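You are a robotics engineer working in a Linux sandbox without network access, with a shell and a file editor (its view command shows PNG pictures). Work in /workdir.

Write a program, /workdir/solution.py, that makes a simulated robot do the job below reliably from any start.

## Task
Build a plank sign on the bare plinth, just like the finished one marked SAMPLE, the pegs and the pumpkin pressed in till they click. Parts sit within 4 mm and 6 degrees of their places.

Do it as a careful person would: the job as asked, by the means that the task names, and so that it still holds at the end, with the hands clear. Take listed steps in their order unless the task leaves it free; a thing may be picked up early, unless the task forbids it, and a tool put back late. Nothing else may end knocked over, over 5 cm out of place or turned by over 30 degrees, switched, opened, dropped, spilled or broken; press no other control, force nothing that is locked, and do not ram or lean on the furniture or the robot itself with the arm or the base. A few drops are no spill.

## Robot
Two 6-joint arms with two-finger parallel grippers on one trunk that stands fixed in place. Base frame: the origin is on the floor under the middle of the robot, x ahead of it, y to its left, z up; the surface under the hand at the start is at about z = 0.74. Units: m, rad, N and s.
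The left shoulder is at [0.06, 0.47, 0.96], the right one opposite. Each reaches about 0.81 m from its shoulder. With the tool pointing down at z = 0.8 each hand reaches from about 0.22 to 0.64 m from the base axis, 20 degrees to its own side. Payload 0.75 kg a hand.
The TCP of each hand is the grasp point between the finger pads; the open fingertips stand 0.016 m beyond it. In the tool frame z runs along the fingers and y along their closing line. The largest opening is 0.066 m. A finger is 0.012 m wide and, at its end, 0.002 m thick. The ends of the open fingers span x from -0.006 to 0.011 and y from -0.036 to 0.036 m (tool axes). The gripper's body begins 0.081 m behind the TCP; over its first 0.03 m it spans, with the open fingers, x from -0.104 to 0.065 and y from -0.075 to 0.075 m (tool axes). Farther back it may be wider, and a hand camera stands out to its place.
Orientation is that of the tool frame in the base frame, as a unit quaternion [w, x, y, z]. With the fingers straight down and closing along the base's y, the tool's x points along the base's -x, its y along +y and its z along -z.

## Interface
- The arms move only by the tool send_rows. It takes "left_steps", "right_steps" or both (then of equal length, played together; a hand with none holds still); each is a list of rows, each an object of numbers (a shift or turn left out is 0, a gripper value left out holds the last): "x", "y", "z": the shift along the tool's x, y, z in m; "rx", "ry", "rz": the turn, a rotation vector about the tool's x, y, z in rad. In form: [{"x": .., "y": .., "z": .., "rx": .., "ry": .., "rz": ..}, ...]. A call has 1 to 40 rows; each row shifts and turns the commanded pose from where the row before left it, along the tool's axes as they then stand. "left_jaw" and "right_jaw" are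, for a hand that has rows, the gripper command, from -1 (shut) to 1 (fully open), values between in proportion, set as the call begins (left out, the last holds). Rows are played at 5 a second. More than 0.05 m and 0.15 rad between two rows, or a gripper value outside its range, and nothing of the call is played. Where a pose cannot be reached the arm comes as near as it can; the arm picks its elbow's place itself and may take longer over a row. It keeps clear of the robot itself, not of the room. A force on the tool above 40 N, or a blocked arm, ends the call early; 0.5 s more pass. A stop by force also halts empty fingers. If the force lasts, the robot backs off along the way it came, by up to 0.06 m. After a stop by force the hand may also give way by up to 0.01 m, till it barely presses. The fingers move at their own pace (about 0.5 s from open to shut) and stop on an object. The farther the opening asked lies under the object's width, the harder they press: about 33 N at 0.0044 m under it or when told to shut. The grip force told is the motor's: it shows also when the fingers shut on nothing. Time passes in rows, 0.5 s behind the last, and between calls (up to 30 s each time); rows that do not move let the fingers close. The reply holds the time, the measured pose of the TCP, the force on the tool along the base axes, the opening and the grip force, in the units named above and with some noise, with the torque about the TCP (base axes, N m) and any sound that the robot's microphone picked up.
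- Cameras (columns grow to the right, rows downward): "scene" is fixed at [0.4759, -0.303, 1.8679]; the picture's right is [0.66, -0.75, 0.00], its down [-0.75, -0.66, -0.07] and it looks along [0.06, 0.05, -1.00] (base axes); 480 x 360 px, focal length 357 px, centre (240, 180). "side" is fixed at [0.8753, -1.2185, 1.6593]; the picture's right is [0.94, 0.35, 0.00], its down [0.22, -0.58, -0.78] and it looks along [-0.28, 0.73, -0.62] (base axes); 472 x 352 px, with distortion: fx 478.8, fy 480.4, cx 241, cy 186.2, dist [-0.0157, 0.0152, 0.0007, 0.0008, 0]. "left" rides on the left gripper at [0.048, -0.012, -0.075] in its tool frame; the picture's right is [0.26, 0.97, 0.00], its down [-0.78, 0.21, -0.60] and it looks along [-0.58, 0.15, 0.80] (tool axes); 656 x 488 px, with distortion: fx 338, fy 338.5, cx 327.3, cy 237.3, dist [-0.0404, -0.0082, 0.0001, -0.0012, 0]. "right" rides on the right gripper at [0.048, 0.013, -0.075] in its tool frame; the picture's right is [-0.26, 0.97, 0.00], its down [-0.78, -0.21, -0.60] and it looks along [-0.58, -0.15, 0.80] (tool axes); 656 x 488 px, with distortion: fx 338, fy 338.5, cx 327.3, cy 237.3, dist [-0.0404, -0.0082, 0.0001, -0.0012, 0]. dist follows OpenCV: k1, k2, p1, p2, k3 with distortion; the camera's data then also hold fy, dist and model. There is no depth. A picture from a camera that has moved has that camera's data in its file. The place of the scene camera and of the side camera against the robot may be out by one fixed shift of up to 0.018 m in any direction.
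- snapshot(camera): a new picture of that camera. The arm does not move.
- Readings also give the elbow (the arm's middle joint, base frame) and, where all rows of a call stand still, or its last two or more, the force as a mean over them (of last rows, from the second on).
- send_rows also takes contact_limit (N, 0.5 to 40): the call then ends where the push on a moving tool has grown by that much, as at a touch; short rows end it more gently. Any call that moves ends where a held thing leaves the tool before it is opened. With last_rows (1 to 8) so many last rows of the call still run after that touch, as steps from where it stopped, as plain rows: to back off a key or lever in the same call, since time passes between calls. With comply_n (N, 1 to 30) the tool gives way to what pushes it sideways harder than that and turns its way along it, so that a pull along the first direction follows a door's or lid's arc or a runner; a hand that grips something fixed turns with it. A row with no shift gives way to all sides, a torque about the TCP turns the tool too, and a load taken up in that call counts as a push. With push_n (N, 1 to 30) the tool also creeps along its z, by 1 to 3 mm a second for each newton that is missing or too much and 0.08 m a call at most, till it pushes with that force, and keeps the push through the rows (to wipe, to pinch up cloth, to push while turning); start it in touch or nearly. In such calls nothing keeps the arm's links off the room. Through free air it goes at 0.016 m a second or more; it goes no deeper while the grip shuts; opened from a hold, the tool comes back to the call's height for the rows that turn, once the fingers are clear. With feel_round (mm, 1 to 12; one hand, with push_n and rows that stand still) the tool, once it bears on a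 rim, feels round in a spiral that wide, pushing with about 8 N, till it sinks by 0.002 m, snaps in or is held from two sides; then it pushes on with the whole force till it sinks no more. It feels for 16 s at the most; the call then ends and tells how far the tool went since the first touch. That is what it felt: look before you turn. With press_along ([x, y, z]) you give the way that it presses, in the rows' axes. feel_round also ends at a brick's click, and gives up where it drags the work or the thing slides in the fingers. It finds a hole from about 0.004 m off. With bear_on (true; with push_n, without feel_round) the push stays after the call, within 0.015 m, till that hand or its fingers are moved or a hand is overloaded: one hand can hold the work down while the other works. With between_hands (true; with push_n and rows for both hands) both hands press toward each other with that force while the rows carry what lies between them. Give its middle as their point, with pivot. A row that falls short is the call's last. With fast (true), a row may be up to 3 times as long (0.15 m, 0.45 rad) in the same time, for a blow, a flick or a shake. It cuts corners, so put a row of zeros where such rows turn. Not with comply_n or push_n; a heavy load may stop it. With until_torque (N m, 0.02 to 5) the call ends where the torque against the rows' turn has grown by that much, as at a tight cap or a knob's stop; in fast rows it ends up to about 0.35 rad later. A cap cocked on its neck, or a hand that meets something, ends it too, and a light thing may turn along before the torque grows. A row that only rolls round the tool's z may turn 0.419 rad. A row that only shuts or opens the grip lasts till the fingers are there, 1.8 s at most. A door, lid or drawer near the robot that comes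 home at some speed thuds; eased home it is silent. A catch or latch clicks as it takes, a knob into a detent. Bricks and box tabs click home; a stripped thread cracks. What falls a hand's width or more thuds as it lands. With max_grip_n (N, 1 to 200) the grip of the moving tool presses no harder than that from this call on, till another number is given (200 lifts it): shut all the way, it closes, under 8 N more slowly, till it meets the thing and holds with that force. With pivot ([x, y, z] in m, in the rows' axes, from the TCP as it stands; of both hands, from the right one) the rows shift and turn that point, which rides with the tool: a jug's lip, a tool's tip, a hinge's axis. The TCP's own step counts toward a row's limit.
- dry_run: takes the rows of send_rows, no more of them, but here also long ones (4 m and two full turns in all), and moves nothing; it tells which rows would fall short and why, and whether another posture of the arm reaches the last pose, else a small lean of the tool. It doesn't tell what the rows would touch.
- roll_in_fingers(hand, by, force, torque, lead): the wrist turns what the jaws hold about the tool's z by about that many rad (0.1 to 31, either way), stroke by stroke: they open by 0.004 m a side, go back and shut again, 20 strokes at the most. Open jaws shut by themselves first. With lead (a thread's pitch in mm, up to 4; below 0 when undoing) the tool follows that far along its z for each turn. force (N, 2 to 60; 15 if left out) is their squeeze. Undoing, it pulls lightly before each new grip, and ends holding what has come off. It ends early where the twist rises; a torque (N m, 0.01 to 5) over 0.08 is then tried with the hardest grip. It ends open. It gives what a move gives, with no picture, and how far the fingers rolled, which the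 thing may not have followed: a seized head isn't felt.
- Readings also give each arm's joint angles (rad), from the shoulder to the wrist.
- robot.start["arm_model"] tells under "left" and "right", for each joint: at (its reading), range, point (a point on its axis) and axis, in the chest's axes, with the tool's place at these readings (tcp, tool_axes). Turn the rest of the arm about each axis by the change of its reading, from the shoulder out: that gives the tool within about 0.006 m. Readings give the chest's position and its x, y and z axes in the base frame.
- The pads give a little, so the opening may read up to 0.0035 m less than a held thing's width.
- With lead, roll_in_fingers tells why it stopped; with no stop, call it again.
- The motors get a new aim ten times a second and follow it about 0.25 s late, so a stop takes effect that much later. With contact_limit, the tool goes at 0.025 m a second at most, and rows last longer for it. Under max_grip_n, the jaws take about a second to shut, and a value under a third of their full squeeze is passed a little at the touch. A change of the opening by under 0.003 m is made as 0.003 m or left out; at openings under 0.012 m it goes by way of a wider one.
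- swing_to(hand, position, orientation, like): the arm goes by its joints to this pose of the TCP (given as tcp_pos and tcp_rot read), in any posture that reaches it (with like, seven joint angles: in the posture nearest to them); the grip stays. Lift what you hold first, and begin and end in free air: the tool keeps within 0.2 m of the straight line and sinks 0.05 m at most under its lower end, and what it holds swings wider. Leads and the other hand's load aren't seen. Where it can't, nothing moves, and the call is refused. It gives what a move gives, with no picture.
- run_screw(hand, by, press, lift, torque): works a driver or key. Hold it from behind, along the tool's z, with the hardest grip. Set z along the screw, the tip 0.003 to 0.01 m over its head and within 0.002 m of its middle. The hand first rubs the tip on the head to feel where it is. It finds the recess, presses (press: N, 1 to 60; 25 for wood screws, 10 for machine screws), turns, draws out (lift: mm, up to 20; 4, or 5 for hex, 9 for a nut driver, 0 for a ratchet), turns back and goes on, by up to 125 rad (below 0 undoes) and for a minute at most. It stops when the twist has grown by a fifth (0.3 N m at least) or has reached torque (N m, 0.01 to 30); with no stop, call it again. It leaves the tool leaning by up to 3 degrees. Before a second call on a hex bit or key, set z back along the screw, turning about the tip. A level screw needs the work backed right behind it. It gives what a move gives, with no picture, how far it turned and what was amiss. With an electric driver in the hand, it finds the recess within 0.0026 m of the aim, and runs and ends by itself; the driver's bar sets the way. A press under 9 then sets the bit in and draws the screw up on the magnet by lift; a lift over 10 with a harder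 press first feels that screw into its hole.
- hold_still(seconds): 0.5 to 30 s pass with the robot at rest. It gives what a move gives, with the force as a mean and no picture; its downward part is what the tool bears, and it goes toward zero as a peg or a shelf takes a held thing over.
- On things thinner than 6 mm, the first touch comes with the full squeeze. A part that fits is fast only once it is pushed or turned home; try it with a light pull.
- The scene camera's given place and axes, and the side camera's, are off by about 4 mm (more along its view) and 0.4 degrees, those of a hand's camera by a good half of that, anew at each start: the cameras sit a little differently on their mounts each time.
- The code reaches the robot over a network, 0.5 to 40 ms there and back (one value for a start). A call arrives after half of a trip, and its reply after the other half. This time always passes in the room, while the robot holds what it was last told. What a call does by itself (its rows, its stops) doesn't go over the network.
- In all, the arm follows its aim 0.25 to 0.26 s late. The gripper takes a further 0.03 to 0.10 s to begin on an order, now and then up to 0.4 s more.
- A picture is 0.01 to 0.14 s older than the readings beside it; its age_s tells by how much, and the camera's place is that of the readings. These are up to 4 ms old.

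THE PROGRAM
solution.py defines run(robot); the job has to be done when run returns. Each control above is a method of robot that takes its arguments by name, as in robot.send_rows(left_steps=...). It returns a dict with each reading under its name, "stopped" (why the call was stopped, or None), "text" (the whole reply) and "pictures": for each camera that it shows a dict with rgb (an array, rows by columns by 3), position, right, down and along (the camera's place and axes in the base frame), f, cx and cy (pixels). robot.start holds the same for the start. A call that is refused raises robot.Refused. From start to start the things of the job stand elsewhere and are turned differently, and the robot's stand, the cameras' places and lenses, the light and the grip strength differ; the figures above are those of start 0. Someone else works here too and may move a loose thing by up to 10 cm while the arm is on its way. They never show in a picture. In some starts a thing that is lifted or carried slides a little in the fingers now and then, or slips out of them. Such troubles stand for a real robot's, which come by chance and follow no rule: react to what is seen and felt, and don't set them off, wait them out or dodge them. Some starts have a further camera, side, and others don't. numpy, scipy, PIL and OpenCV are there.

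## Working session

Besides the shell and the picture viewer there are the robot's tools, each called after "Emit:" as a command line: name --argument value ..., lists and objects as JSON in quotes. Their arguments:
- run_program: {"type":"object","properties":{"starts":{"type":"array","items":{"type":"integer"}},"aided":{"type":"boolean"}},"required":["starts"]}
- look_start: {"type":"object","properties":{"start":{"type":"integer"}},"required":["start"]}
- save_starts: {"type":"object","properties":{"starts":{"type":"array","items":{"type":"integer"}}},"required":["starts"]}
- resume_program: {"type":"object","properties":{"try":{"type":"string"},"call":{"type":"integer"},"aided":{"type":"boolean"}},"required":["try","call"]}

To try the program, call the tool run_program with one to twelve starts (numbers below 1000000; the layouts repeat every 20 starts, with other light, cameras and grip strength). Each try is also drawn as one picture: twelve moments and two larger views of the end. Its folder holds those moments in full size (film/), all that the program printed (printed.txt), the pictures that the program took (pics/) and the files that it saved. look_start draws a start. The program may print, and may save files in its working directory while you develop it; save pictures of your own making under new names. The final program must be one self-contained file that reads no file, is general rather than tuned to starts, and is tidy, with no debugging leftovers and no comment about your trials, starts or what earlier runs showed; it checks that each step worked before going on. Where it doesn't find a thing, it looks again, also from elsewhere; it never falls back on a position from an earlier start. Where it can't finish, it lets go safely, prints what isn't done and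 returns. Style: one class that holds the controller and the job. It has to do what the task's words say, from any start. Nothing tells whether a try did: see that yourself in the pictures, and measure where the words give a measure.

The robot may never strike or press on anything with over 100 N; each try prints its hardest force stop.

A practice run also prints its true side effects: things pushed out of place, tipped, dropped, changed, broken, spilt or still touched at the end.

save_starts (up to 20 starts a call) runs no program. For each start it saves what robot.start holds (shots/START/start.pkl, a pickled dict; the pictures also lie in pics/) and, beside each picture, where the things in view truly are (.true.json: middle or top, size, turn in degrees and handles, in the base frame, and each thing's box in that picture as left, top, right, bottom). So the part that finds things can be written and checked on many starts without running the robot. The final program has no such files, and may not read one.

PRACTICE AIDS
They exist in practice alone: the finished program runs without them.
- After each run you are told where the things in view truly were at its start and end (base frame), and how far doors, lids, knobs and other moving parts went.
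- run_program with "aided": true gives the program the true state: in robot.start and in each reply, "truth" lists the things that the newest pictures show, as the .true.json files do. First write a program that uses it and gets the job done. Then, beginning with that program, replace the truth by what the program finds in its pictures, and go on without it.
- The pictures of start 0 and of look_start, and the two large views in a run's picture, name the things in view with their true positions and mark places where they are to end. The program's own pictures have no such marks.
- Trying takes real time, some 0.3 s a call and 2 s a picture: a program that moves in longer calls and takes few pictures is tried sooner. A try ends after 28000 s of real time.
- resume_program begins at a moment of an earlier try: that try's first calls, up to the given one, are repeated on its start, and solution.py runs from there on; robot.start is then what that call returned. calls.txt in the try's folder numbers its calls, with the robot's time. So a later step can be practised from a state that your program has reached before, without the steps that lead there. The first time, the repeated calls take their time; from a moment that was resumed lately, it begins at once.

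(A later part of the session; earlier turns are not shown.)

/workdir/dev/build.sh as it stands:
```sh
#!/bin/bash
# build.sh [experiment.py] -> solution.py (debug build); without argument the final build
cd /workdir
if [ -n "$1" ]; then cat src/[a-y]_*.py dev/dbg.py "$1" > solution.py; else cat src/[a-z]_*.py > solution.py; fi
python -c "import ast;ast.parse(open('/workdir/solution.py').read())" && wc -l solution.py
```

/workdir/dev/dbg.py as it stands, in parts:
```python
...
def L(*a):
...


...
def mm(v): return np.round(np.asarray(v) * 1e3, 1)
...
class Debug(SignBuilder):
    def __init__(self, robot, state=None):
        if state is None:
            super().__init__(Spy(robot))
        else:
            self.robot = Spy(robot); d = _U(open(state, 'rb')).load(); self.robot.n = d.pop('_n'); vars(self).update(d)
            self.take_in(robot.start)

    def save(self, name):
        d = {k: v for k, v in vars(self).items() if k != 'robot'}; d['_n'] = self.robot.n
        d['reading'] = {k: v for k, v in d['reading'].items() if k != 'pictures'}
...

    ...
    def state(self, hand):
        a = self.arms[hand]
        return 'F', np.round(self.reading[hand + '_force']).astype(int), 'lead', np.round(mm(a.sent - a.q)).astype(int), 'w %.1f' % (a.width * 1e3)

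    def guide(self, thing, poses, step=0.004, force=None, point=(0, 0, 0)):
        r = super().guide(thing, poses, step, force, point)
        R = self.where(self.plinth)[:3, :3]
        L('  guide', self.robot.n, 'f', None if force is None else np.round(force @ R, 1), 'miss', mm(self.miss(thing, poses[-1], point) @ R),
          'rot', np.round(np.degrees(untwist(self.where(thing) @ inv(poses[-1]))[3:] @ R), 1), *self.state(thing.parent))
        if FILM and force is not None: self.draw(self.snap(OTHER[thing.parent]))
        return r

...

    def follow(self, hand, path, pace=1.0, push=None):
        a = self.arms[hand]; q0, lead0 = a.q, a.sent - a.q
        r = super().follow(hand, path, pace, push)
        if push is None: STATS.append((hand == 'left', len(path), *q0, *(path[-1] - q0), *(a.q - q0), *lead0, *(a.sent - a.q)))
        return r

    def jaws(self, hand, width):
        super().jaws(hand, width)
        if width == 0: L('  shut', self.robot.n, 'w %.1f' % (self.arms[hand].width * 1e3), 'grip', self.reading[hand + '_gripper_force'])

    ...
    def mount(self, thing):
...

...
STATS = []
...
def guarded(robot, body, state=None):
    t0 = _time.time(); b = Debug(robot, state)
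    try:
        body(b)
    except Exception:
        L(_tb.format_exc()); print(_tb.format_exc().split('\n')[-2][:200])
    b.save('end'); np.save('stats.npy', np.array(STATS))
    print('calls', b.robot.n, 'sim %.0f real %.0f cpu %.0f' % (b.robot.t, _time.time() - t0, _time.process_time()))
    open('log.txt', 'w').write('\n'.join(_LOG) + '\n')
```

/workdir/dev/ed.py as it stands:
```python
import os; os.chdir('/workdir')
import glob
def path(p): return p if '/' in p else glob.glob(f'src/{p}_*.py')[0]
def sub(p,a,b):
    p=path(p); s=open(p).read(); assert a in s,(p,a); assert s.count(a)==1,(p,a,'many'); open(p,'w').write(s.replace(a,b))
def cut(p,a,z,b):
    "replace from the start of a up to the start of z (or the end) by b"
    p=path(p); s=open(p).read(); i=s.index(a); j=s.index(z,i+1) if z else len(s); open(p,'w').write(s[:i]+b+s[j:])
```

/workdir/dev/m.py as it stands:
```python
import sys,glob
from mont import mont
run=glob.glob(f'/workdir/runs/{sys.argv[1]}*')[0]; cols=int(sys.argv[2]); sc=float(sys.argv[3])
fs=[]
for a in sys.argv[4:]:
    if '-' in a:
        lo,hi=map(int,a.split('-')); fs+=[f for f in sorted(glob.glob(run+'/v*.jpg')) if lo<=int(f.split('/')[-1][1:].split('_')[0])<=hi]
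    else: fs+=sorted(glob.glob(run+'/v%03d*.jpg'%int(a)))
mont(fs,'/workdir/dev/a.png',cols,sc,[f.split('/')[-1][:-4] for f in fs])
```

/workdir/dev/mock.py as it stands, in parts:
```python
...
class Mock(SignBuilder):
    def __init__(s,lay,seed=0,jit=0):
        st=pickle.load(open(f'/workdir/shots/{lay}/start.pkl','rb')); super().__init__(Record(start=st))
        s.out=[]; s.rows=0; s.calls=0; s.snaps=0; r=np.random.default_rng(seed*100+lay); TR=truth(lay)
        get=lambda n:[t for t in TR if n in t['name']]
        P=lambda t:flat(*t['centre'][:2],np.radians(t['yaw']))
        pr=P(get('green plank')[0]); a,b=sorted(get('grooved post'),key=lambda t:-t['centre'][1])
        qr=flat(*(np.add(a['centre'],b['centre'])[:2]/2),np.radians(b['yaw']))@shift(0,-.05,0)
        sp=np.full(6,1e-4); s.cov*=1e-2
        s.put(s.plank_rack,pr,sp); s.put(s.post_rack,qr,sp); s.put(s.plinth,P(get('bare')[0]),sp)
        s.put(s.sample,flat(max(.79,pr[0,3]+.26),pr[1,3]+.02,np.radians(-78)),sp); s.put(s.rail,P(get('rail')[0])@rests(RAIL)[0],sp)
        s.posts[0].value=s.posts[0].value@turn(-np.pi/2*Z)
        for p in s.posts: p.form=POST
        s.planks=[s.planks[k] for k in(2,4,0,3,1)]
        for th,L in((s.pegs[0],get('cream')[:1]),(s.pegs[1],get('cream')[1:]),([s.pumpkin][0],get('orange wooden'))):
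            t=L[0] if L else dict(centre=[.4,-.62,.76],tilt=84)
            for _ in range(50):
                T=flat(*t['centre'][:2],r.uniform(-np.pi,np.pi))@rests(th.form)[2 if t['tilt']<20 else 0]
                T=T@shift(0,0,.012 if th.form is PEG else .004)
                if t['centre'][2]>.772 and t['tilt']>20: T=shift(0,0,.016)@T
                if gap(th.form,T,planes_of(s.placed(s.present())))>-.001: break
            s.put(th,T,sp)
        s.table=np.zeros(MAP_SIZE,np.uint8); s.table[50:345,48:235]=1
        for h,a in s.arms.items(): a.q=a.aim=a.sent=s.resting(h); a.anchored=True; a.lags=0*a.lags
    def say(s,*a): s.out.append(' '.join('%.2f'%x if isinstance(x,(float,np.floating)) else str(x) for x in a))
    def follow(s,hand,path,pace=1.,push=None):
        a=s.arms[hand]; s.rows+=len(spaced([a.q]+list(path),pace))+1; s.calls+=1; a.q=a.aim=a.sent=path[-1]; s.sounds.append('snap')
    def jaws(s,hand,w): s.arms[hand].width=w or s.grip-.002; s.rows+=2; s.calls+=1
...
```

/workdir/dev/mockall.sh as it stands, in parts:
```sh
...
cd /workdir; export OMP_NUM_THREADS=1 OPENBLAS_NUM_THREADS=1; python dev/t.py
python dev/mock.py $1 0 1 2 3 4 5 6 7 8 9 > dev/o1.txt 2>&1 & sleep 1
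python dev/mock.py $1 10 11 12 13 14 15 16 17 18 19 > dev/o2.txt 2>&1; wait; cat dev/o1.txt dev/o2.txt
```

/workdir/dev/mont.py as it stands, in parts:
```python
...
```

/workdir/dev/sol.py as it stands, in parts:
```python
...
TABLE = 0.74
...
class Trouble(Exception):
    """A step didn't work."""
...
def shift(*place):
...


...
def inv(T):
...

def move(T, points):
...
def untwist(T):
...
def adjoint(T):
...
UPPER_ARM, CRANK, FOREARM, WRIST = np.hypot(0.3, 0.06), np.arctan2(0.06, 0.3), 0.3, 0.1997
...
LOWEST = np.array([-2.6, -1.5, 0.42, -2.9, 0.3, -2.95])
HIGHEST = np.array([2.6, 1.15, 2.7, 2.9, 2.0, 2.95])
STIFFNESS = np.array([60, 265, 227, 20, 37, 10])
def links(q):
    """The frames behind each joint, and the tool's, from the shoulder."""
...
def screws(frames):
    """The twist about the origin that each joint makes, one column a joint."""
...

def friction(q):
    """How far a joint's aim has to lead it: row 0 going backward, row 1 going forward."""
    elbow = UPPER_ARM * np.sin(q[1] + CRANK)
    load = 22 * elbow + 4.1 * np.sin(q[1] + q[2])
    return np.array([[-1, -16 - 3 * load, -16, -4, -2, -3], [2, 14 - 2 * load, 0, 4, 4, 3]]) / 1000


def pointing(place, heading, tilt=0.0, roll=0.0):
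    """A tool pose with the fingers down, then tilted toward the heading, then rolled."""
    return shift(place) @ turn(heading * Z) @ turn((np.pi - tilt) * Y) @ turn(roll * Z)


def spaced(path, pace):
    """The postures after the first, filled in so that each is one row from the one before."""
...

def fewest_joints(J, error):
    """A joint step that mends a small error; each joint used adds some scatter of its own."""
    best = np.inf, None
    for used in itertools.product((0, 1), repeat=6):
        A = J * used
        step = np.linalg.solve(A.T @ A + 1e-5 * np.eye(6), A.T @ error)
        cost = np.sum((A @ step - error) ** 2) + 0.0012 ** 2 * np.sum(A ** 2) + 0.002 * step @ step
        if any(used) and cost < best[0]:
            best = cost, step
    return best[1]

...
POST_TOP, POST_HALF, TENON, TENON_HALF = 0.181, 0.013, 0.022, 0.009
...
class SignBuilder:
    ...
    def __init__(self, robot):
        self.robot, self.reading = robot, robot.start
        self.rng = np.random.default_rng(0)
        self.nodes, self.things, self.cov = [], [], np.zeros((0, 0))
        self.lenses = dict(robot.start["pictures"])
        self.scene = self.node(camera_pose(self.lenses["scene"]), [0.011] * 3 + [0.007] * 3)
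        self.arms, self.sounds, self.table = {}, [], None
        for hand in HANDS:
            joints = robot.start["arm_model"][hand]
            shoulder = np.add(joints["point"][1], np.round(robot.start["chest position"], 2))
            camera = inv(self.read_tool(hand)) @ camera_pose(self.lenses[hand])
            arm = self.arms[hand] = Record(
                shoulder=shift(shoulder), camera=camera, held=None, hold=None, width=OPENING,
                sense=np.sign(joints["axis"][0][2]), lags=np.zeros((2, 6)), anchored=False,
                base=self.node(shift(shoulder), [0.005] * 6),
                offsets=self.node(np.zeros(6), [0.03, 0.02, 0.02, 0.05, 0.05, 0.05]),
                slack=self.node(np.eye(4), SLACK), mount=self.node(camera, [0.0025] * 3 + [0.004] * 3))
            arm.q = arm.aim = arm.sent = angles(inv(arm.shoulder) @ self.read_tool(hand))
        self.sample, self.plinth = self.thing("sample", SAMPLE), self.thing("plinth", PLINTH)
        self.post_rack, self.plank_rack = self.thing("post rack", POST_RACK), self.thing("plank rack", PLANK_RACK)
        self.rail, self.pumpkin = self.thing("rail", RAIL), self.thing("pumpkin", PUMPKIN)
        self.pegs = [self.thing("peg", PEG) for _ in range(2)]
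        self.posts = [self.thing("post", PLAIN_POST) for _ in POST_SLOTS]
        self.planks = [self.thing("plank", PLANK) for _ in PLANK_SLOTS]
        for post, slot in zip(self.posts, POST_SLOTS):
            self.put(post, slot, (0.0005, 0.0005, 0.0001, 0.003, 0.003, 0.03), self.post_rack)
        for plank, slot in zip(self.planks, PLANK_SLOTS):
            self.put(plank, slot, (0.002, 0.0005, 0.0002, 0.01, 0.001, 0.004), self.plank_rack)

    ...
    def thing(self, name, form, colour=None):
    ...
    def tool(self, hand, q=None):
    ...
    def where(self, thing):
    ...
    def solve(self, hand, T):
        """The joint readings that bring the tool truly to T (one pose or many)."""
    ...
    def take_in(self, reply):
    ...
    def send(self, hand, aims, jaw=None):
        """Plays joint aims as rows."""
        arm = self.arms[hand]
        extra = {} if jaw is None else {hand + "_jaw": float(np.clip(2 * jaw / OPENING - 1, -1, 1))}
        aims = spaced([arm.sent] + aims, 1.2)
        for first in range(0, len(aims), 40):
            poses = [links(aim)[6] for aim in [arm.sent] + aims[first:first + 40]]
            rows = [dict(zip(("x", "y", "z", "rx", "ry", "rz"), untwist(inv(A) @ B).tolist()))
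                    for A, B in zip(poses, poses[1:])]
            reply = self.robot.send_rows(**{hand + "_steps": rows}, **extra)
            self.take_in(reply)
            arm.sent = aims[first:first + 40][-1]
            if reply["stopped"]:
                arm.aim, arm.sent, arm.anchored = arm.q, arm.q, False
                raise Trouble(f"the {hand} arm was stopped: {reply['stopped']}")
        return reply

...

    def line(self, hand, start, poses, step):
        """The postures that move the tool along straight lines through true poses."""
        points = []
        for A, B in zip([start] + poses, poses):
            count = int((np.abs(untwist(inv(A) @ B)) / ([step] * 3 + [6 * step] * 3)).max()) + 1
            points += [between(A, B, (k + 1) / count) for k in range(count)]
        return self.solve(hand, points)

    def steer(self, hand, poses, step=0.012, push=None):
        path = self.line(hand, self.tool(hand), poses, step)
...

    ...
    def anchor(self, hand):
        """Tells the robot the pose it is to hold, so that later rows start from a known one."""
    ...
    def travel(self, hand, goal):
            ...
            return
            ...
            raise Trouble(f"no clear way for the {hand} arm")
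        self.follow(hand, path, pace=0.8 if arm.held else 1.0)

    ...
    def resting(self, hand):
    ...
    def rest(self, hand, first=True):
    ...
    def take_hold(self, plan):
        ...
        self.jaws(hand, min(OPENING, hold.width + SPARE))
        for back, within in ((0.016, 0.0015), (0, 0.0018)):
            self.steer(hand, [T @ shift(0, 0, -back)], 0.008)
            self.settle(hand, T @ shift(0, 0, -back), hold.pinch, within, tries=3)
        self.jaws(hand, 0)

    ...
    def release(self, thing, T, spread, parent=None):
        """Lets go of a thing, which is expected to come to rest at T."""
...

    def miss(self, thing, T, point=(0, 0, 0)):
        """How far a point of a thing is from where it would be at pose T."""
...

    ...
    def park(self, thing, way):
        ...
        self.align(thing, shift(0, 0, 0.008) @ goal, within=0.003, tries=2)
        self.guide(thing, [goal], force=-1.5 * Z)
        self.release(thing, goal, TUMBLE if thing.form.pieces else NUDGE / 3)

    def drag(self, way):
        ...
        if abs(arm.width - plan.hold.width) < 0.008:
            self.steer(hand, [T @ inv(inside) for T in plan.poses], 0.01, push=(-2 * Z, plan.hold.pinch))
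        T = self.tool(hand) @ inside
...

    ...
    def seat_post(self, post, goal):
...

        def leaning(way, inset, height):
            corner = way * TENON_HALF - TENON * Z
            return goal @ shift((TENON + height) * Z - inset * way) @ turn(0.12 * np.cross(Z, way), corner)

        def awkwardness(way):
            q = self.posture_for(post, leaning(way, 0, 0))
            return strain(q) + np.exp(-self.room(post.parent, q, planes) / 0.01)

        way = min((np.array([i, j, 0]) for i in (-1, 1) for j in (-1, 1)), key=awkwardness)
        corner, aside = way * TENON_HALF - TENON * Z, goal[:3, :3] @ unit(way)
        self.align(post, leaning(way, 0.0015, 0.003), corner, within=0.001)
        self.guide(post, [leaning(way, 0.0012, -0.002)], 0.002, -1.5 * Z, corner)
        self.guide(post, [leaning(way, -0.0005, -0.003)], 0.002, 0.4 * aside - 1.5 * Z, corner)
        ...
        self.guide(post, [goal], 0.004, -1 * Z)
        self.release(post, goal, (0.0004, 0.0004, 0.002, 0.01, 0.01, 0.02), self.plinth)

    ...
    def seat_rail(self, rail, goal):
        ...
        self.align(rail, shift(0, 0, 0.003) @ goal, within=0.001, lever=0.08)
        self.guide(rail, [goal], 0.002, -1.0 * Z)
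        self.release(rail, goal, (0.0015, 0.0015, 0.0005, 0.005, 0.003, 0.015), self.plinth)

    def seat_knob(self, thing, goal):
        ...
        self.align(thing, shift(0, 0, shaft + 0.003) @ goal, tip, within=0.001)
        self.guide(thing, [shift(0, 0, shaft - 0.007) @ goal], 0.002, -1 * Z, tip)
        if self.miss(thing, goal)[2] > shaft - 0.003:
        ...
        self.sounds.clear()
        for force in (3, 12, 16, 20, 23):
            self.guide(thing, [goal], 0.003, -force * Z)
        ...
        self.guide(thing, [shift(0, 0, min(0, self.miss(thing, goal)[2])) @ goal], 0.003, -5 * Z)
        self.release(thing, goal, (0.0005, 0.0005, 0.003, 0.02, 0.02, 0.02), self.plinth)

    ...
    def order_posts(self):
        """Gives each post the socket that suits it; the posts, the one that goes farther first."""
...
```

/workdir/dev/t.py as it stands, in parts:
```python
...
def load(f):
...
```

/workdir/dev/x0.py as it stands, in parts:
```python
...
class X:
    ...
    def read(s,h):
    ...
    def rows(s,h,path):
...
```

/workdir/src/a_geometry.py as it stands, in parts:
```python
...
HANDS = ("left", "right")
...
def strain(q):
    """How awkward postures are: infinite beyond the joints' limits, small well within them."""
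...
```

```bash
cd /workdir; cat > dev/id3.py <<'E'
from t import *
np.set_printoptions(precision=2)
D=pickle.load(open(glob.glob(f'/workdir/runs/016*/id.pkl')[0],'rb'))
n=len(D)//2
for p in range(2):
    d=D[p*n:(p+1)*n]; tau=[];lead=[]
    for x in d:
        fr=links(x['q']); J=adjoint(shift(-fr[6,:3,3]))@screws(fr); tau.append(-x['F']@J); lead.append(x['aims'][-1]-x['q'])
    tau,lead=np.array(tau),np.array(lead)
    for j in range(6):
        k=np.polyfit(tau[:,j],lead[:,j],1); print(j,'K %.0f'%(1/k[0]),'sag %.1f'%(k[1]*1e3),'res %.1f'%(1e3*(np.polyval(k,tau[:,j])-lead[:,j]).std()),'tau range',np.percentile(tau[:,j],[3,97]),'model',friction(d[0]['q'])[:,j]*1e3)
E
python dev/id3.py; cat dev/stiff.py | head -30
```

```text
0 K 227 sag -1.5 res 2.3 tau range [-0.6  0.6] model [-1.  2.]
1 K 152 sag -22.0 res 10.8 tau range [-3.79  2.35] model [-39.07  -1.38]
2 K 564 sag -5.3 res 3.1 tau range [-4.16  4.02] model [-16.   0.]
3 K 78 sag 1.5 res 4.1 tau range [-0.2   0.22] model [-4.  4.]
4 K 703 sag -1.9 res 2.6 tau range [-2.28  2.86] model [-2.  4.]
5 K 34 sag -0.9 res 5.3 tau range [-0.1   0.09] model [-3.  3.]
0 K 48100 sag -1.1 res 2.6 tau range [-1.36  1.18] model [-1.  2.]
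1 K 125 sag -18.4 res 5.3 tau range [-3.44  2.42] model [-37.19  -0.12]
2 K 417 sag -3.6 res 3.9 tau range [-3.38  2.7 ] model [-16.   0.]
3 K 111 sag 12.7 res 10.9 tau range [-0.26  0.33] model [-4.  4.]
4 K 739 sag -3.3 res 3.2 tau range [-1.36  1.59] model [-2.  4.]
5 K 17 sag -9.6 res 10.6 tau range [-0.09  0.1 ] model [-3.  3.]
from t import *
R=[]
for run in('004_start0','005_start0','006_start7','006_start8','007_start4'):
    D=pickle.load(open(f'runs/{run}/log.pkl','rb')); b=SignBuilder(Record(start=D['start']))
    for h in HANDS:
        A=[]
        for e in D['log']:
            if e['name']!='send_rows': continue
            b.reading=e['reply']; sh=b.arms[h].shoulder
            q=angles(inv(sh)@b.read_tool(h)); aim=angles(inv(sh)@e['cmd'][h]); F=links(q)
            J=adjoint(shift(-F[6][:3,3]))@screws(F)
            tau=J.T@np.r_[e['reply'][h+'_force'],e['reply'][h+'_wrist_torque']]
            if not A or abs(A[-1][0]-(aim-q)).max()>1e-3: A.append((aim-q,tau))
        A=np.array(A)
        if len(A)>8:
            print(run,h,len(A),' '.join('%6.1f(%.2f)'%(-np.polyfit(A[:,0,j],A[:,1,j],1)[0],np.corrcoef(A[:,0,j],A[:,1,j])[0,1]) for j in range(6)), A[:,1].std(0))
```

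```bash
cd /workdir/dev
python - <<'E'
from ed import *
cut('a','def friction(q):','def pointing','''def friction(q):
    """How far from each joint its aim has to lie to bear the arm, and within what band of that it sticks."""
    load = 23 * np.sin(q[1] + CRANK) + 13 * np.sin(q[1] + q[2]) + 2
    return np.array([[0, 1.5 - load, -5, 0, 0, 0], [2.5, 4.5 + 0.58 * abs(load), 8, 2, 2, 0]]) / 1000


''')
cut('a','\n\ndef fewest_joints',None,'\n')
sub('d','''sense=np.sign(joints["axis"][0][2]), lags=np.zeros((2, 6)), anchored=False,''','''sense=np.sign(joints["axis"][0][2]), bias=np.zeros(6), give=np.zeros(6), gain=1, anchored=False,''')
sub('d','arm.q = arm.aim = arm.sent =','arm.q = arm.sent =')
sub('f','arm.aim, arm.sent, arm.anchored = arm.q, arm.q, False','arm.sent, arm.give, arm.anchored = arm.q + friction(arm.q)[0], np.zeros(6), False')
cut('f','    def follow(','    def line(','''    def follow(self, hand, path, pace=1.0, tremble=0, push=None):
        """Moves through joint postures, each joint's aim leading it by its friction.

        In a fine move the aims of the large joints tremble, which frees them of friction;
        that fades out over so many last rows. A push is a force and its point in the tool.
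        """
        arm, aims, before = self.arms[hand], [], self.arms[hand].give
        postures = [arm.q] * 2 + spaced([arm.q] + list(path), pace)
        postures += postures[-1:] * max(tremble, 2)
        for row, (earlier, q) in enumerate(zip(postures, postures[2:]), 1):
            (sag, band), left = friction(q), len(postures) - 2 - row
            lead = np.clip((q - earlier) / (0.016 if tremble else 0.002), -1, 1)
            if tremble and left:
                lead[:3] += (1 - np.abs(lead[:3])) * (-1) ** left * (0.62 + 0.9 * min(1, left / tremble))
            give = np.zeros(6)
            if push:
                frames = self.frames(hand, q)
                give = np.r_[push[0], np.cross(move(frames[6], push[1]), push[0])] @ screws(frames) / STIFFNESS
            arm.give = before + (give - before) * min(1, row / 3)
            aims.append(q + sag + arm.bias + lead * band + arm.give)
        self.send(hand, aims)

''')
cut('f','    def steer(','    def jaws(','''    def steer(self, hand, poses, step=0.012, tremble=4, push=None):
        path = self.line(hand, self.tool(hand), poses, step)
        if (path < LOWEST - 0.12).any() or (path > HIGHEST + 0.12).any():
            raise Trouble(f"a line is out of the {hand} arm's reach")
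        self.follow(hand, path, tremble=tremble, push=push)

    def settle(self, hand, T, point=(0, 0, 0), within=0.0012, lever=0.04, tries=4):
        """Moves to a pose and learns the joints' sag, till a point that rides with the tool is in place."""
        arm = self.arms[hand]
        for _ in range(tries):
            self.steer(hand, [T], 0.008, tremble=8)
            arm.bias = np.clip(arm.bias + arm.gain * (self.solve(hand, T) - arm.q), -0.025, 0.025)
            arm.gain, now = max(0.35, arm.gain / 2), self.tool(hand)
            error = np.r_[(move(T, point) - move(now, point)) * (1, 1, 0.4), untwist(T @ inv(now))[3:] * lever]
            if np.linalg.norm(error) < within:
                break
        return np.linalg.norm(error)

''')
sub('f','''        self.follow(hand, path, pace=0.8 if arm.held else 1.0)''','''        arm.bias, arm.gain = np.zeros(6), 0.9
        self.follow(hand, path, pace=0.8 if arm.held else 1.0)''')
sub('f','''                raise Trouble(f"the {hand} arm was stopped: {reply['stopped']}")
        return reply''','''                raise Trouble(f"the {hand} arm was stopped: {reply['stopped']}")''')
sub('dev/dbg.py','''    def follow(self, hand, path, pace=1.0, push=None):
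        a = self.arms[hand]; q0, lead0 = a.q, a.sent - a.q
        r = super().follow(hand, path, pace, push)
        if push is None: STATS.append((hand == 'left', len(path), *q0, *(path[-1] - q0), *(a.q - q0), *lead0, *(a.sent - a.q)))
        return r

''','')
sub('dev/dbg.py',"; np.save('stats.npy', np.array(STATS))","")
sub('dev/dbg.py',"np.round(mm(a.sent - a.q)).astype(int)","np.round(mm(a.sent - a.q - friction(a.q)[0] - a.bias)).astype(int)")
E
cd ..; cat > dev/x4.py <<'E'

def run(robot):
    def body(b):
        h='right'; a=b.arms[h]; D=[]
        b.follow(h,[b.resting(h)]); b.anchor(h); b.jaws(h,0)
        for at,hd,tl,ro in (((.27,-.27),.8,0,0),((.27,-.27),.8,.7,0),((.27,-.27),1.9,.6,0),((.27,-.27),-.3,.6,0),((.28,.13),1.2,.5,0),((.28,.13),.5,.6,0),((.28,.13),1.9,.7,0)):
            T=pointing((*at,TABLE+.075),hd,tl,ro)
            b.follow(h,[b.solve(h,shift(0,0,.08)@T)]); a.bias*=0; a.gain=.9
            b.settle(h,T,within=0,tries=2); tip=(0.004,0,.016)
            for k in range(14):
                T=shift(0,0,-.008)@T; b.steer(h,[T],.004,6)
                if b.tool(h)[2,3]-T[2,3]>.005: break
            T=b.tool(h); L('touch',T[:3,3])
            for f in (2,6,10,14,18):
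                b.steer(h,[T],.004,10,push=(-f*Z,tip)); r=b.reading
                e=a.sent-a.q-friction(a.q)[0]-a.bias
                L(f,'moved',mm(move(b.tool(h),tip)-move(T,tip)),'F',r[h+'_force'],'e',np.round(mm(e)),'give',np.round(mm(a.give)))
                D.append((f,a.q,e,r[h+'_force']))
            b.steer(h,[shift(0,0,.1)@T])
        _pickle.dump(D,open('D.pkl','wb'))
    guarded(robot, body)
E
dev/build.sh dev/x4.py
```

```text
2043 solution.py
```

Emit:
run_program --starts '[24]' --aided true

```text
start 24: the program ran to its end; ended at 54 s after 21 calls; force stops 0; side effects: none; picture: runs/019_start24/film.png
truly, at the start (base frame, m): bare sign plinth middle [0.567, -0.079, 0.753], turned -76.0 degrees; grooved post middle [0.516, -0.357, 0.856], turned -179.0 degrees; grooved post middle [0.518, -0.447, 0.856], turned -89.0 degrees; green plank middle [0.527, 0.235, 0.764], turned -76.0 degrees; orange plank middle [0.628, 0.26, 0.764], turned -76.0 degrees; white plank middle [0.426, 0.21, 0.764], turned -76.0 degrees; red plank middle [0.577, 0.248, 0.764], turned -76.0 degrees; yellow plank middle [0.476, 0.223, 0.764], turned -76.0 degrees; sign cap rail middle [0.339, -0.125, 0.748], turned 132.0 degrees; cream pumpkin peg middle [0.31, -0.349, 0.754], turned 20.0 degrees; cream pumpkin peg middle [0.55, -0.294, 0.754], turned 113.0 degrees; orange wooden pumpkin middle [0.501, -0.547, 0.762], turned 4.0 degrees; plank rack middle [0.527, 0.235, 0.746], turned -76.0 degrees; post and peg rack middle [0.467, -0.403, 0.758], turned -89.0 degrees
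truly, at the end (base frame, m): bare sign plinth middle [0.567, -0.079, 0.753], turned -76.0 degrees; grooved post middle [0.516, -0.357, 0.856], turned -179.0 degrees; grooved post middle [0.518, -0.447, 0.856], turned -89.0 degrees; green plank middle [0.527, 0.235, 0.764], turned -76.0 degrees; orange plank middle [0.628, 0.26, 0.764], turned -76.0 degrees; white plank middle [0.426, 0.21, 0.764], turned -76.0 degrees; red plank middle [0.577, 0.248, 0.764], turned -76.0 degrees; yellow plank middle [0.476, 0.223, 0.764], turned -76.0 degrees; sign cap rail middle [0.339, -0.125, 0.748], turned 132.0 degrees; cream pumpkin peg middle [0.31, -0.349, 0.754], turned 20.0 degrees; cream pumpkin peg middle [0.55, -0.294, 0.754], turned 113.0 degrees; orange wooden pumpkin middle [0.501, -0.547, 0.762], turned 4.0 degrees; post and peg rack middle [0.467, -0.403, 0.758], turned -89.0 degrees; plank rack middle [0.527, 0.235, 0.746], turned -76.0 degrees
<run_path>.Trouble: a line is out of the right arm's reach
calls 21 sim 54 real 42 cpu 1
```

```bash
cd /workdir; cat runs/019*/log.txt
```

```text
  shut 3 w 0.0 grip 26.200
  settle 6 tries 2 left 0.4
touch [ 0.27  -0.27   0.756]
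2 moved [0.9 0.7 0.4] F [1.9, 0.2, 0.6] e [-1.  3.  2.  3.  2. -6.] give [ 0.  2.  1.  0. -0. -0.]
6 moved [0.  0.2 0.1] F [-2.1, -2.2, 0.5] e [-1.  7.  3.  2.  1. -7.] give [ 0.  6.  4.  0. -1. -0.]
10 moved [ 0.1 -0.1 -0. ] F [1.3, 0.3, 8.5] e [ 1. 12.  4. -3.  2.  1.] give [ 0. 11.  6.  0. -1.  0.]
14 moved [ 0.1 -0.2 -0. ] F [1.6, 3.0, 8.1] e [ 2. 16.  6. -3.  2.  1.] give [ 0. 15.  8.  0. -2.  0.]
18 moved [ 0.  -0.1  0. ] F [0.1, -0.2, 8.4] e [-1. 19. 11.  4. -3. -7.] give [ 0. 20. 10.  0. -2. -0.]
Traceback (most recent call last):
  File "solution.py", line 2017, in guarded
    body(b)
    ~~~~^^^
  File "solution.py", line 2031, in body
    b.settle(h,T,within=0,tries=2); tip=(0.004,0,.016)
    ~~~~~~~~^^^^^^^^^^^^^^^^^^^^^^
  File "solution.py", line 1947, in settle
    n = self.robot.n; r = super().settle(hand, T, *a, **k)
                          ~~~~~~~~~~~~~~^^^^^^^^^^^^^^^^^^
  File "solution.py", line 1072, in settle
    self.steer(hand, [T], 0.008, tremble=8)
    ~~~~~~~~~~^^^^^^^^^^^^^^^^^^^^^^^^^^^^^
  File "solution.py", line 1065, in steer
    raise Trouble(f"a line is out of the {hand} arm's reach")
<run_path>.Trouble: a line is out of the right arm's reach
```

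```bash
cd /workdir; cat > dev/id3.py <<'E'
from t import *
np.set_printoptions(precision=2)
D=pickle.load(open(glob.glob(f'/workdir/runs/016*/id.pkl')[0],'rb'))
n=len(D)//2
for p in range(2):
  for at in (4,6):
    d=D[p*n:(p+1)*n]; tau=[];lead=[]
    for x in d:
        fr=links(x['q']); J=adjoint(shift(-fr[at,:3,3]))@screws(fr); tau.append(-x['F'][:3]@J[:3]); lead.append(x['aims'][-1]-x['J'])
    tau,lead=np.array(tau),np.array(lead)
    for j in range(3):
        k=np.polyfit(lead[:,j],tau[:,j],1); print(p,at,j,'K %.0f'%k[0],'sag %.1f'%(-k[1]/k[0]*1e3),'corr %.2f'%np.corrcoef(lead[:,j],tau[:,j])[0,1],'tau range',np.percentile(tau[:,j],[3,97]))
  print(np.array([x['F'][3:] for x in d]).std(0))
E
python dev/id3.py
```

```text
0 4 0 K 62 sag -1.7 corr 0.55 tau range [-0.5   0.52]
0 4 1 K 122 sag -20.4 corr 0.98 tau range [-3.63  2.01]
0 4 2 K 185 sag -2.1 corr 0.80 tau range [-2.25  1.8 ]
0 6 0 K 71 sag -1.5 corr 0.56 tau range [-0.6   0.58]
0 6 1 K 86 sag -19.7 corr 0.74 tau range [-4.    2.35]
0 6 2 K 368 sag -3.3 corr 0.81 tau range [-3.98  4.01]
[0.2  0.15 0.04]
1 4 0 K 72 sag -1.3 corr 0.48 tau range [-0.74  0.67]
1 4 1 K 123 sag -19.6 corr 0.97 tau range [-3.8   2.12]
1 4 2 K 122 sag -0.9 corr 0.69 tau range [-2.    1.75]
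1 6 0 K 20 sag -7.2 corr 0.07 tau range [-1.27  1.17]
1 6 1 K 114 sag -19.1 corr 0.94 tau range [-3.55  2.57]
1 6 2 K 229 sag -1.4 corr 0.73 tau range [-3.51  2.86]
[0.09 0.13 0.21]
```

```bash
cd /workdir; sed -i 's/^STIFFNESS = .*/STIFFNESS = np.array([80, 122, 200, 20, 60, 10])/' src/a_geometry.py; python - <<'E'
import re
s=open('/workdir/dev/x4.py').read()
s=re.sub(r"for at,hd,tl,ro in .*\n","for at,hd,tl,ro in (((.27,-.27),.8,-.5,0),((.27,-.27),1.9,.6,0),((.27,-.27),-.5,.6,0),((.25,.08),1.25,.65,0),((.25,.08),.5,.7,0),((.25,.08),2.,.8,0)):\n",s)
s=s.replace("            b.follow(h,[b.solve(h,shift(0,0,.08)@T)])","            if not np.isfinite(strain(b.solve(h,[T,shift(0,0,-.06)@T]))).all(): L('skip',at,hd,b.solve(h,T)); continue\n            b.follow(h,[b.solve(h,shift(0,0,.08)@T)])")
s=s.replace("(2,6,10,14,18)","(2,7,12,17)")
open('/workdir/dev/x4.py','w').write(s)
E
dev/build.sh dev/x4.py
```

```text
2044 solution.py
```

Emit:
run_program --starts '[24]' --aided true

```text
start 24: the program ran to its end; ended at 168 s after 69 calls; force stops 0; side effects: none; picture: runs/020_start24/film.png
truly, at the start (base frame, m): bare sign plinth middle [0.567, -0.079, 0.753], turned -76.0 degrees; grooved post middle [0.516, -0.357, 0.856], turned -179.0 degrees; grooved post middle [0.518, -0.447, 0.856], turned -89.0 degrees; green plank middle [0.527, 0.235, 0.764], turned -76.0 degrees; orange plank middle [0.628, 0.26, 0.764], turned -76.0 degrees; white plank middle [0.426, 0.21, 0.764], turned -76.0 degrees; red plank middle [0.577, 0.248, 0.764], turned -76.0 degrees; yellow plank middle [0.476, 0.223, 0.764], turned -76.0 degrees; sign cap rail middle [0.339, -0.125, 0.748], turned 132.0 degrees; cream pumpkin peg middle [0.31, -0.349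, 0.754], turned 20.0 degrees; cream pumpkin peg middle [0.55, -0.294, 0.754], turned 113.0 degrees; orange wooden pumpkin middle [0.501, -0.547, 0.762], turned 4.0 degrees; plank rack middle [0.527, 0.235, 0.746], turned -76.0 degrees; post and peg rack middle [0.467, -0.403, 0.758], turned -89.0 degrees
truly, at the end (base frame, m): bare sign plinth middle [0.567, -0.079, 0.753], turned -76.0 degrees; grooved post middle [0.516, -0.357, 0.856], turned -179.0 degrees; grooved post middle [0.518, -0.447, 0.856], turned -89.0 degrees; green plank middle [0.527, 0.235, 0.764], turned -76.0 degrees; orange plank middle [0.628, 0.26, 0.764], turned -76.0 degrees; white plank middle [0.426, 0.21, 0.764], turned -76.0 degrees; red plank middle [0.577, 0.248, 0.764], turned -76.0 degrees; yellow plank middle [0.476, 0.223, 0.764], turned -76.0 degrees; sign cap rail middle [0.339, -0.125, 0.748], turned 132.0 degrees; cream pumpkin peg middle [0.31, -0.349, 0.754], turned 20.0 degrees; cream pumpkin peg middle [0.55, -0.294, 0.754], turned 113.0 degrees; orange wooden pumpkin middle [0.501, -0.547, 0.762], turned 4.0 degrees; plank rack middle [0.527, 0.235, 0.746], turned -76.0 degrees
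calls 69 sim 168 real 114 cpu 1
```

```bash
cd /workdir; cat runs/020*/log.txt | cut -c1-150
```

```text
  shut 3 w 0.0 grip 26.200
  settle 6 tries 2 left 0.4
touch [ 0.271 -0.269  0.753]
2 moved [0.4 0.2 0.2] F [1.8, 1.6, 1.7] e [-1.  4.  3.  2. -6. -2.] give [ 0.  5.  1.  0. -4. -0.]
7 moved [0.5 0.1 0.3] F [-2.0, -3.0, 10.3] e [  0.  17.   2.   2. -12.   1.] give [  0.  16.   2.   1. -12.  -0.]
12 moved [0.5 0.1 0.2] F [-0.3, 0.3, 18.7] e [  0.  28.   4.   2. -20.   1.] give [  0.  28.   4.   1. -21.  -0.]
17 moved [0.5 0.1 0.1] F [-3.4, -4.2, 26.6] e [  0.  40.   6.   2. -29.  -0.] give [  0.  39.   5.   2. -30.  -0.]
  settle 23 tries 2 left 0.4
touch [ 0.272 -0.269  0.756]
2 moved [-0.  -0.1  0. ] F [-1.8, -0.8, 1.7] e [ 0.  4.  1. -3. -4.  0.] give [ 0.  4.  1. -3. -4.  0.]
7 moved [ 0.  -0.2 -0.1] F [-2.9, 1.8, 8.5] e [-2. 17.  3. -8. -8. -2.] give [  0.  16.   3. -12. -12.   0.]
12 moved [ 0.1 -0.1 -0.1] F [-0.9, 3.3, 16.1] e [ -3.  28.   8.  -8. -18.  -5.] give [  0.  26.   6. -20. -21.   0.]
17 moved [ 0.1 -0.1 -0.2] F [3.1, 2.2, 25.1] e [ -5.  40.   9. -18. -24.   4.] give [  0.  38.   8. -29. -30.   0.]
  settle 39 tries 2 left 0.6
touch [ 0.271 -0.268  0.769]
2 moved [-2.3 -3.1 -0.8] F [0.0, 0.8, 1.4] e [  0.   5.  -2. -12.  -5.  22.] give [ 0.  4.  1.  4. -3. -0.]
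7 moved [-2.5 -3.5 -0.9] F [0.7, 0.4, 0.5] e [  0.  15.  -0.  -3. -14.  23.] give [  0.  15.   3.  15. -12.  -0.]
12 moved [-2.6 -3.6 -0.9] F [0.6, -0.5, 1.7] e [  0.  26.   2.   8. -22.  22.] give [  0.  26.   6.  25. -20.  -0.]
17 moved [-3.  -4.3 -0.7] F [1.3, 3.8, 2.1] e [  0.  38.   4.  11. -33.  30.] give [  0.  38.   8.  36. -28.  -0.]
skip (0.25, 0.08) 1.250 [ 1.235  0.646  1.609  0.038  0.237 -0.049]
  settle 54 tries 2 left 5.6
touch [0.245 0.08  0.818]
2 moved [ 0.   0.  -0.1] F [0.5, 2.3, 5.9] e [-1.  9.  2. 14.  0. -4.] give [ 0.  9.  3.  9. -0.  0.]
7 moved [ 0.  -0.  -0.2] F [-0.7, 2.1, 6.0] e [-1. 32. 13. 34. -3. -2.] give [ 0. 33. 12. 32. -0.  0.]
12 moved [ 0.  -0.  -0.2] F [0.5, 2.2, 6.2] e [-1. 55. 21. 57. -3. -1.] give [ 0. 56. 20. 55. -0.  0.]
17 moved [ 0.  -0.1 -0.3] F [0.7, 2.6, 6.3] e [-0. 80. 27. 82. -0. -4.] give [ 0. 80. 28. 78. -0.  0.]
  settle 63 tries 2 left 20.6
touch [0.26  0.092 0.842]
2 moved [ 6.4  8.5 22.3] F [4.6, 6.5, -0.7] e [-13.  30.  67. 117. -16. -43.] give [  0.  10.   4. -10.  -0.   0.]
7 moved [5.6 1.3 9.7] F [-5.3, -7.1, 0.1] e [-12.  45.  63. 116. -20. -40.] give [  0.  34.  12. -34.  -0.   0.]
12 moved [  6.  -7. -10.] F [-1.8, -3.5, 0.4] e [ -8.  46.  60. 111. -17. -35.] give [  0.  58.  21. -59.  -0.   0.]
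17 moved [  5.5 -13.7 -24.6] F [-4.4, -5.6, 1.4] e [ -8.  54.  60. 112. -14. -36.] give [  0.  82.  30. -84.  -0.   1.]
```

```bash
cd /workdir; cat > dev/id3.py <<'E'
from t import *
np.set_printoptions(precision=2)
D=pickle.load(open(glob.glob(f'/workdir/runs/020*/D.pkl')[0],'rb'))[:8]
for f,q,e,F in D:
    fr=links(q); J=adjoint(shift(-move(fr[6],(.004,0,.016))))@screws(fr); tau=-np.array(F)@J[:3]
    print(f,tau,np.round(e*1e3),np.round(tau/e))
E
python dev/id3.py
```

```text
2 [0.02 1.   1.15 0.03 0.27 0.  ] [-1.  4.  3.  2. -6. -2.] [-36. 255. 393.  16. -46.  -0.]
7 [ 0.23  2.12 -0.87  0.16 -1.76  0.  ] [  0.  17.   2.   2. -12.   1.] [1878.  123. -370.   80.  149.    2.]
12 [-0.12  5.25  1.19 -0.05 -1.98 -0.  ] [  0.  28.   4.   2. -20.   1.] [-989.  184.  300.  -20.   97.   -2.]
17 [ 0.2   6.29 -0.63  0.16 -3.83  0.  ] [  0.  40.   6.   2. -29.  -0.] [ 573.  159. -110.   66.  131.   -5.]
2 [-0.2   0.03 -0.77  0.17 -0.34 -0.01] [ 0.  4.  1. -3. -4.  0.] [-571.    6. -980.  -54.   96.  -38.]
7 [-0.98  1.84 -0.19 -0.17 -1.52 -0.01] [-2. 17.  3. -9. -8. -2.] [415. 108. -64.  20. 183.   3.]
12 [-0.88  4.42  1.63 -0.74 -2.19  0.  ] [ -3.  28.   8.  -8. -19.  -5.] [282. 160. 194.  90. 118.  -0.]
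17 [ 0.18  7.58  4.03 -1.3  -2.4   0.02] [ -5.  40.   9. -18. -24.   4.] [-37. 192. 434.  71. 100.   4.]
```

```bash
cd /workdir/dev; sed -i 's/^STIFFNESS = .*/STIFFNESS = np.array([180, 170, 290, 70, 110, 25])/' ../src/a_geometry.py; python - <<'E'
from ed import *
sub('i','''        for back, within in ((0.016, 0.0015), (0, 0.0018)):
            self.steer(hand, [T @ shift(0, 0, -back)], 0.008)
            self.settle(hand, T @ shift(0, 0, -back), hold.pinch, within, tries=3)
''','''        for back, within in ((0.018, 0.003), (0, 0.0018)):
            self.settle(hand, T @ shift(0, 0, -back), hold.pinch, within, tries=3)
''')
cut('i','    def guide(','    def miss(','''    def guide(self, thing, poses, step=0.004, force=0, point=(0, 0, 0), tremble=8):
        """Moves a held thing through poses, perhaps pushing down with one of its points."""
        push = -force * Z, move(thing.value, point)
        self.steer(thing.parent, [T @ inv(thing.value) for T in poses], step, tremble, push)

    def align(self, thing, T, point=(0, 0, 0), **how):
        return self.settle(thing.parent, T @ inv(thing.value), move(thing.value, point), **how)

''')
sub('i','self.guide(thing, [goal], force=-1.5 * Z)','self.guide(thing, [goal], force=1)')
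cut('i','        corner, aside = way','        self.release(post','''        corner = way * TENON_HALF - TENON * Z
        self.align(post, leaning(way, 0.0015, 0.004), corner, within=0.0012)
        self.guide(post, [leaning(way, 0.0015, -0.002)], 0.0015, 1, corner)
        self.guide(post, [leaning(way, -0.0012, -0.003), goal @ shift(0.0012 * way + (TENON - 0.005) * Z),
                          goal @ shift(0, 0, TENON - 0.008)], 0.002, 1.5, corner)
        if self.miss(post, goal)[2] > TENON - 0.004:
            self.guide(post, [shift(0, 0, TENON + 0.012) @ goal])
            raise Trouble("the tenon missed its socket")
        self.guide(post, [goal], 0.004, 4)
        self.guide(post, [self.where(post)], tremble=0)
''')
sub('i','self.guide(rail, [goal], 0.002, -1.0 * Z)','self.guide(rail, [goal], 0.002, 0.5)')
sub('i','self.guide(thing, [shift(0, 0, shaft - 0.007) @ goal], 0.002, -1 * Z, tip)','self.guide(thing, [shift(0, 0, shaft - 0.007) @ goal], 0.0015, 0.5, tip)')
cut('i','        for force in (3, 12','        self.release(thing, goal, (0.0005','''        for force in (2, 8, 12, 16, 20, 25):
            self.guide(thing, [goal], 0.003, force, tremble=5)
            if "snap" in self.sounds:
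                break
        self.guide(thing, [shift(0, 0, min(0, self.miss(thing, goal)[2])) @ goal], 0.003, 3, tremble=0)
''')
sub('i','0.01, push=(-2 * Z','0.01, push=(-1.5 * Z')
sub('dev/dbg.py','''    def guide(self, thing, poses, step=0.004, force=None, point=(0, 0, 0)):
        r = super().guide(thing, poses, step, force, point)''','''    def guide(self, thing, poses, step=0.004, force=0, point=(0, 0, 0), **k):
        r = super().guide(thing, poses, step, force, point, **k)''')
sub('dev/dbg.py',"None if force is None else np.round(force @ R, 1)","force")
sub('dev/dbg.py',"if FILM and force is not None: self.draw","if FILM and force < 5: self.draw")
sub('dev/dbg.py',"            self.take_in(robot.start)\n","""            self.take_in(robot.start)
            for a in self.arms.values():
                for k, v in dict(bias=np.zeros(6), give=np.zeros(6), gain=.9).items(): vars(a).setdefault(k, v)
""")
sub('dev/dbg.py',"L(_tb.format_exc()); print","L(' > '.join(f.name for f in _tb.extract_tb(__import__('sys').exc_info()[2])[2:]), _tb.format_exc().split('\\n')[-4:]); print")
sub('dev/mock.py',"def follow(s,hand,path,pace=1.,push=None):","def follow(s,hand,path,pace=1.,tremble=0,push=None):")
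sub('dev/mock.py',"pace))+1; s.calls+=1; a.q=a.aim=a.sent","pace))+max(2,tremble); s.calls+=1; a.q=a.sent")
sub('dev/mock.py',"a.q=a.aim=a.sent=s.resting(h); a.anchored=True; a.lags=0*a.lags","a.q=a.sent=s.resting(h); a.anchored=True")
E
cd ..; ls runs/014*/ck*; cat > dev/x3.py <<'E'

FILM = True
def run(robot):
    def body(b):
        for t in [b.pumpkin] * (not b.pumpkin.seated) + b.order_posts() + b.planks + [b.rail] + b.pegs: b.mount(t)
        for h in HANDS: b.rest(h)
    guarded(robot, body, '/workdir/runs/014_start26/ck_129_mount_post.pkl')
E
dev/build.sh dev/x3.py
```

```text
runs/014_start26/ck_046_draw_near.pkl
runs/014_start26/ck_062_drag.pkl
runs/014_start26/ck_077_mount_pumpkin.pkl
runs/014_start26/ck_129_mount_post.pkl
runs/014_start26/ck_156_end.pkl
runs/014_start39/ck_045_draw_near.pkl
runs/014_start39/ck_063_drag.pkl
runs/014_start39/ck_077_mount_pumpkin.pkl
runs/014_start39/ck_104_end.pkl
2029 solution.py
```

Emit:
resume_program --try "014_start26" --call 129 --aided true

```text
start 26: the program ran to its end; ended at 397 s after 22 calls; force stops 0; side effects: ps post is still touched; picture: runs/021_start26/film.png
truly, at the start (base frame, m): bare sign plinth middle [0.58, -0.11, 0.753], turned 60.0 degrees; grooved post middle [0.485, -0.361, 0.856], turned -179.0 degrees; grooved post middle [0.487, -0.451, 0.856], turned -89.0 degrees; green plank middle [0.502, 0.213, 0.764], turned -86.0 degrees; orange plank middle [0.606, 0.219, 0.764], turned -86.0 degrees; white plank middle [0.398, 0.206, 0.764], turned -86.0 degrees; red plank middle [0.554, 0.216, 0.764], turned -86.0 degrees; yellow plank middle [0.45, 0.209, 0.764], turned -86.0 degrees; sign cap rail middle [0.32, -0.057, 0.748], turned -123.0 degrees;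 cream pumpkin peg middle [0.327, -0.254, 0.754], turned 148.0 degrees; cream pumpkin peg middle [0.653, -0.416, 0.754], turned -168.0 degrees; orange wooden pumpkin middle [0.329, -0.537, 0.762], turned -127.0 degrees; post and peg rack middle [0.436, -0.407, 0.758], turned -89.0 degrees; plank rack middle [0.502, 0.213, 0.746], turned -86.0 degrees
truly, at the end (base frame, m): bare sign plinth middle [0.287, 0.025, 0.753], turned 86.0 degrees; grooved post middle [0.485, -0.361, 0.856], turned -179.0 degrees; grooved post middle [0.271, 0.129, 0.881], turned -93.0 degrees; green plank middle [0.502, 0.213, 0.764], turned -86.0 degrees; orange plank middle [0.606, 0.219, 0.764], turned -86.0 degrees; white plank middle [0.398, 0.206, 0.764], turned -86.0 degrees; red plank middle [0.554, 0.216, 0.764], turned -86.0 degrees; yellow plank middle [0.45, 0.209, 0.764], turned -86.0 degrees; sign cap rail middle [0.511, -0.652, 0.748], turned -180.0 degrees; cream pumpkin peg middle [0.327, -0.254, 0.754], turned 148.0 degrees; cream pumpkin peg middle [0.653, -0.416, 0.754], turned -168.0 degrees; orange wooden pumpkin middle [0.318, 0.108, 0.777], turned -104.0 degrees; plank rack middle [0.502, 0.213, 0.746], turned -86.0 degrees
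<run_path>.Trouble: the tenon missed its socket
calls 151 sim 397 real 90 cpu 9
```

```bash
cd /workdir; cat runs/021*/log.txt | cut -c1-150
```

```text
> mount post @129 t=0
> pick @129 t=0
  hold right cost 0.8 at [  0.   0. 125.] z [-0.5   0.   -0.87] y [ 0. -1.  0.] skew 0
  see 133 right d 0.4mm 0.1deg ok: 11 bad: []
  settle 136 tries 1 left 2.7
  settle 137 tries 1 left 0.8
  shut 138 w 24.9 grip 32.800
  see 143 left d 1.6mm 0.2deg ok: 6 bad: []
  watch 143 in hand [ 0.  -0.7 -1. ] mm [-0.2 -1.3 -0.1] deg scatter [0.6]
  settle 145 tries 2 left 0.7
  guide 146 f 1 miss [ 1.6 -2.2  5.2] rot [-0.3 -0.4 -0.1] F [1 3 1] lead [ 1 11  4  4  1 -4] w 24.9
  guide 148 f 1.500 miss [ 2.5 -1.   7.9] rot [-0.2 -0.8  0. ] F [ -6 -12  -2] lead [ 1 18  1 -3  3  3] w 24.9
  guide 150 f 0 miss [3.3 1.4 1.7] rot [ 0.1 -0.4  0.2] F [ 6 17  2] lead [-2 -4 10 -6 -1  3] w 24.9
mount > mount > seat_post ['  File "solution.py", line 1741, in seat_post', '    raise Trouble("the tenon missed its socket")', '<run_path>.Trouble: t
```

```bash
cd /workdir/dev; cat > z.py <<'E'
"z.py RUN size scale cols calls.. : zoomed crops (centre given as call:x:y) of raw pictures"
import sys,glob,cv2,numpy as np
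run=glob.glob(f'/workdir/runs/{sys.argv[1]}*')[0]; S=int(sys.argv[2]); sc=float(sys.argv[3]); cols=int(sys.argv[4]); ims=[]; c=(328,200)
for a in sys.argv[5:]:
    a=[int(x) for x in a.split(':')]; c=a[1:] or c
    im=cv2.imread(glob.glob(run+'/v%03d*.jpg'%a[0])[0]); im=cv2.resize(cv2.getRectSubPix(im,(S,S),tuple(map(float,c))),None,fx=sc,fy=sc,interpolation=cv2.INTER_CUBIC)
    cv2.putText(im,str(a[0]),(3,14),0,.5,(255,255,255)); ims.append(im)
ims+=[0*ims[0]]*(-len(ims)%cols)
cv2.imwrite('/workdir/dev/a.png',np.vstack([np.hstack(ims[i:i+cols]) for i in range(0,len(ims),cols)]))
E
python m.py 021 2 .75 143 147 149 151
```

```text
(no output)
```

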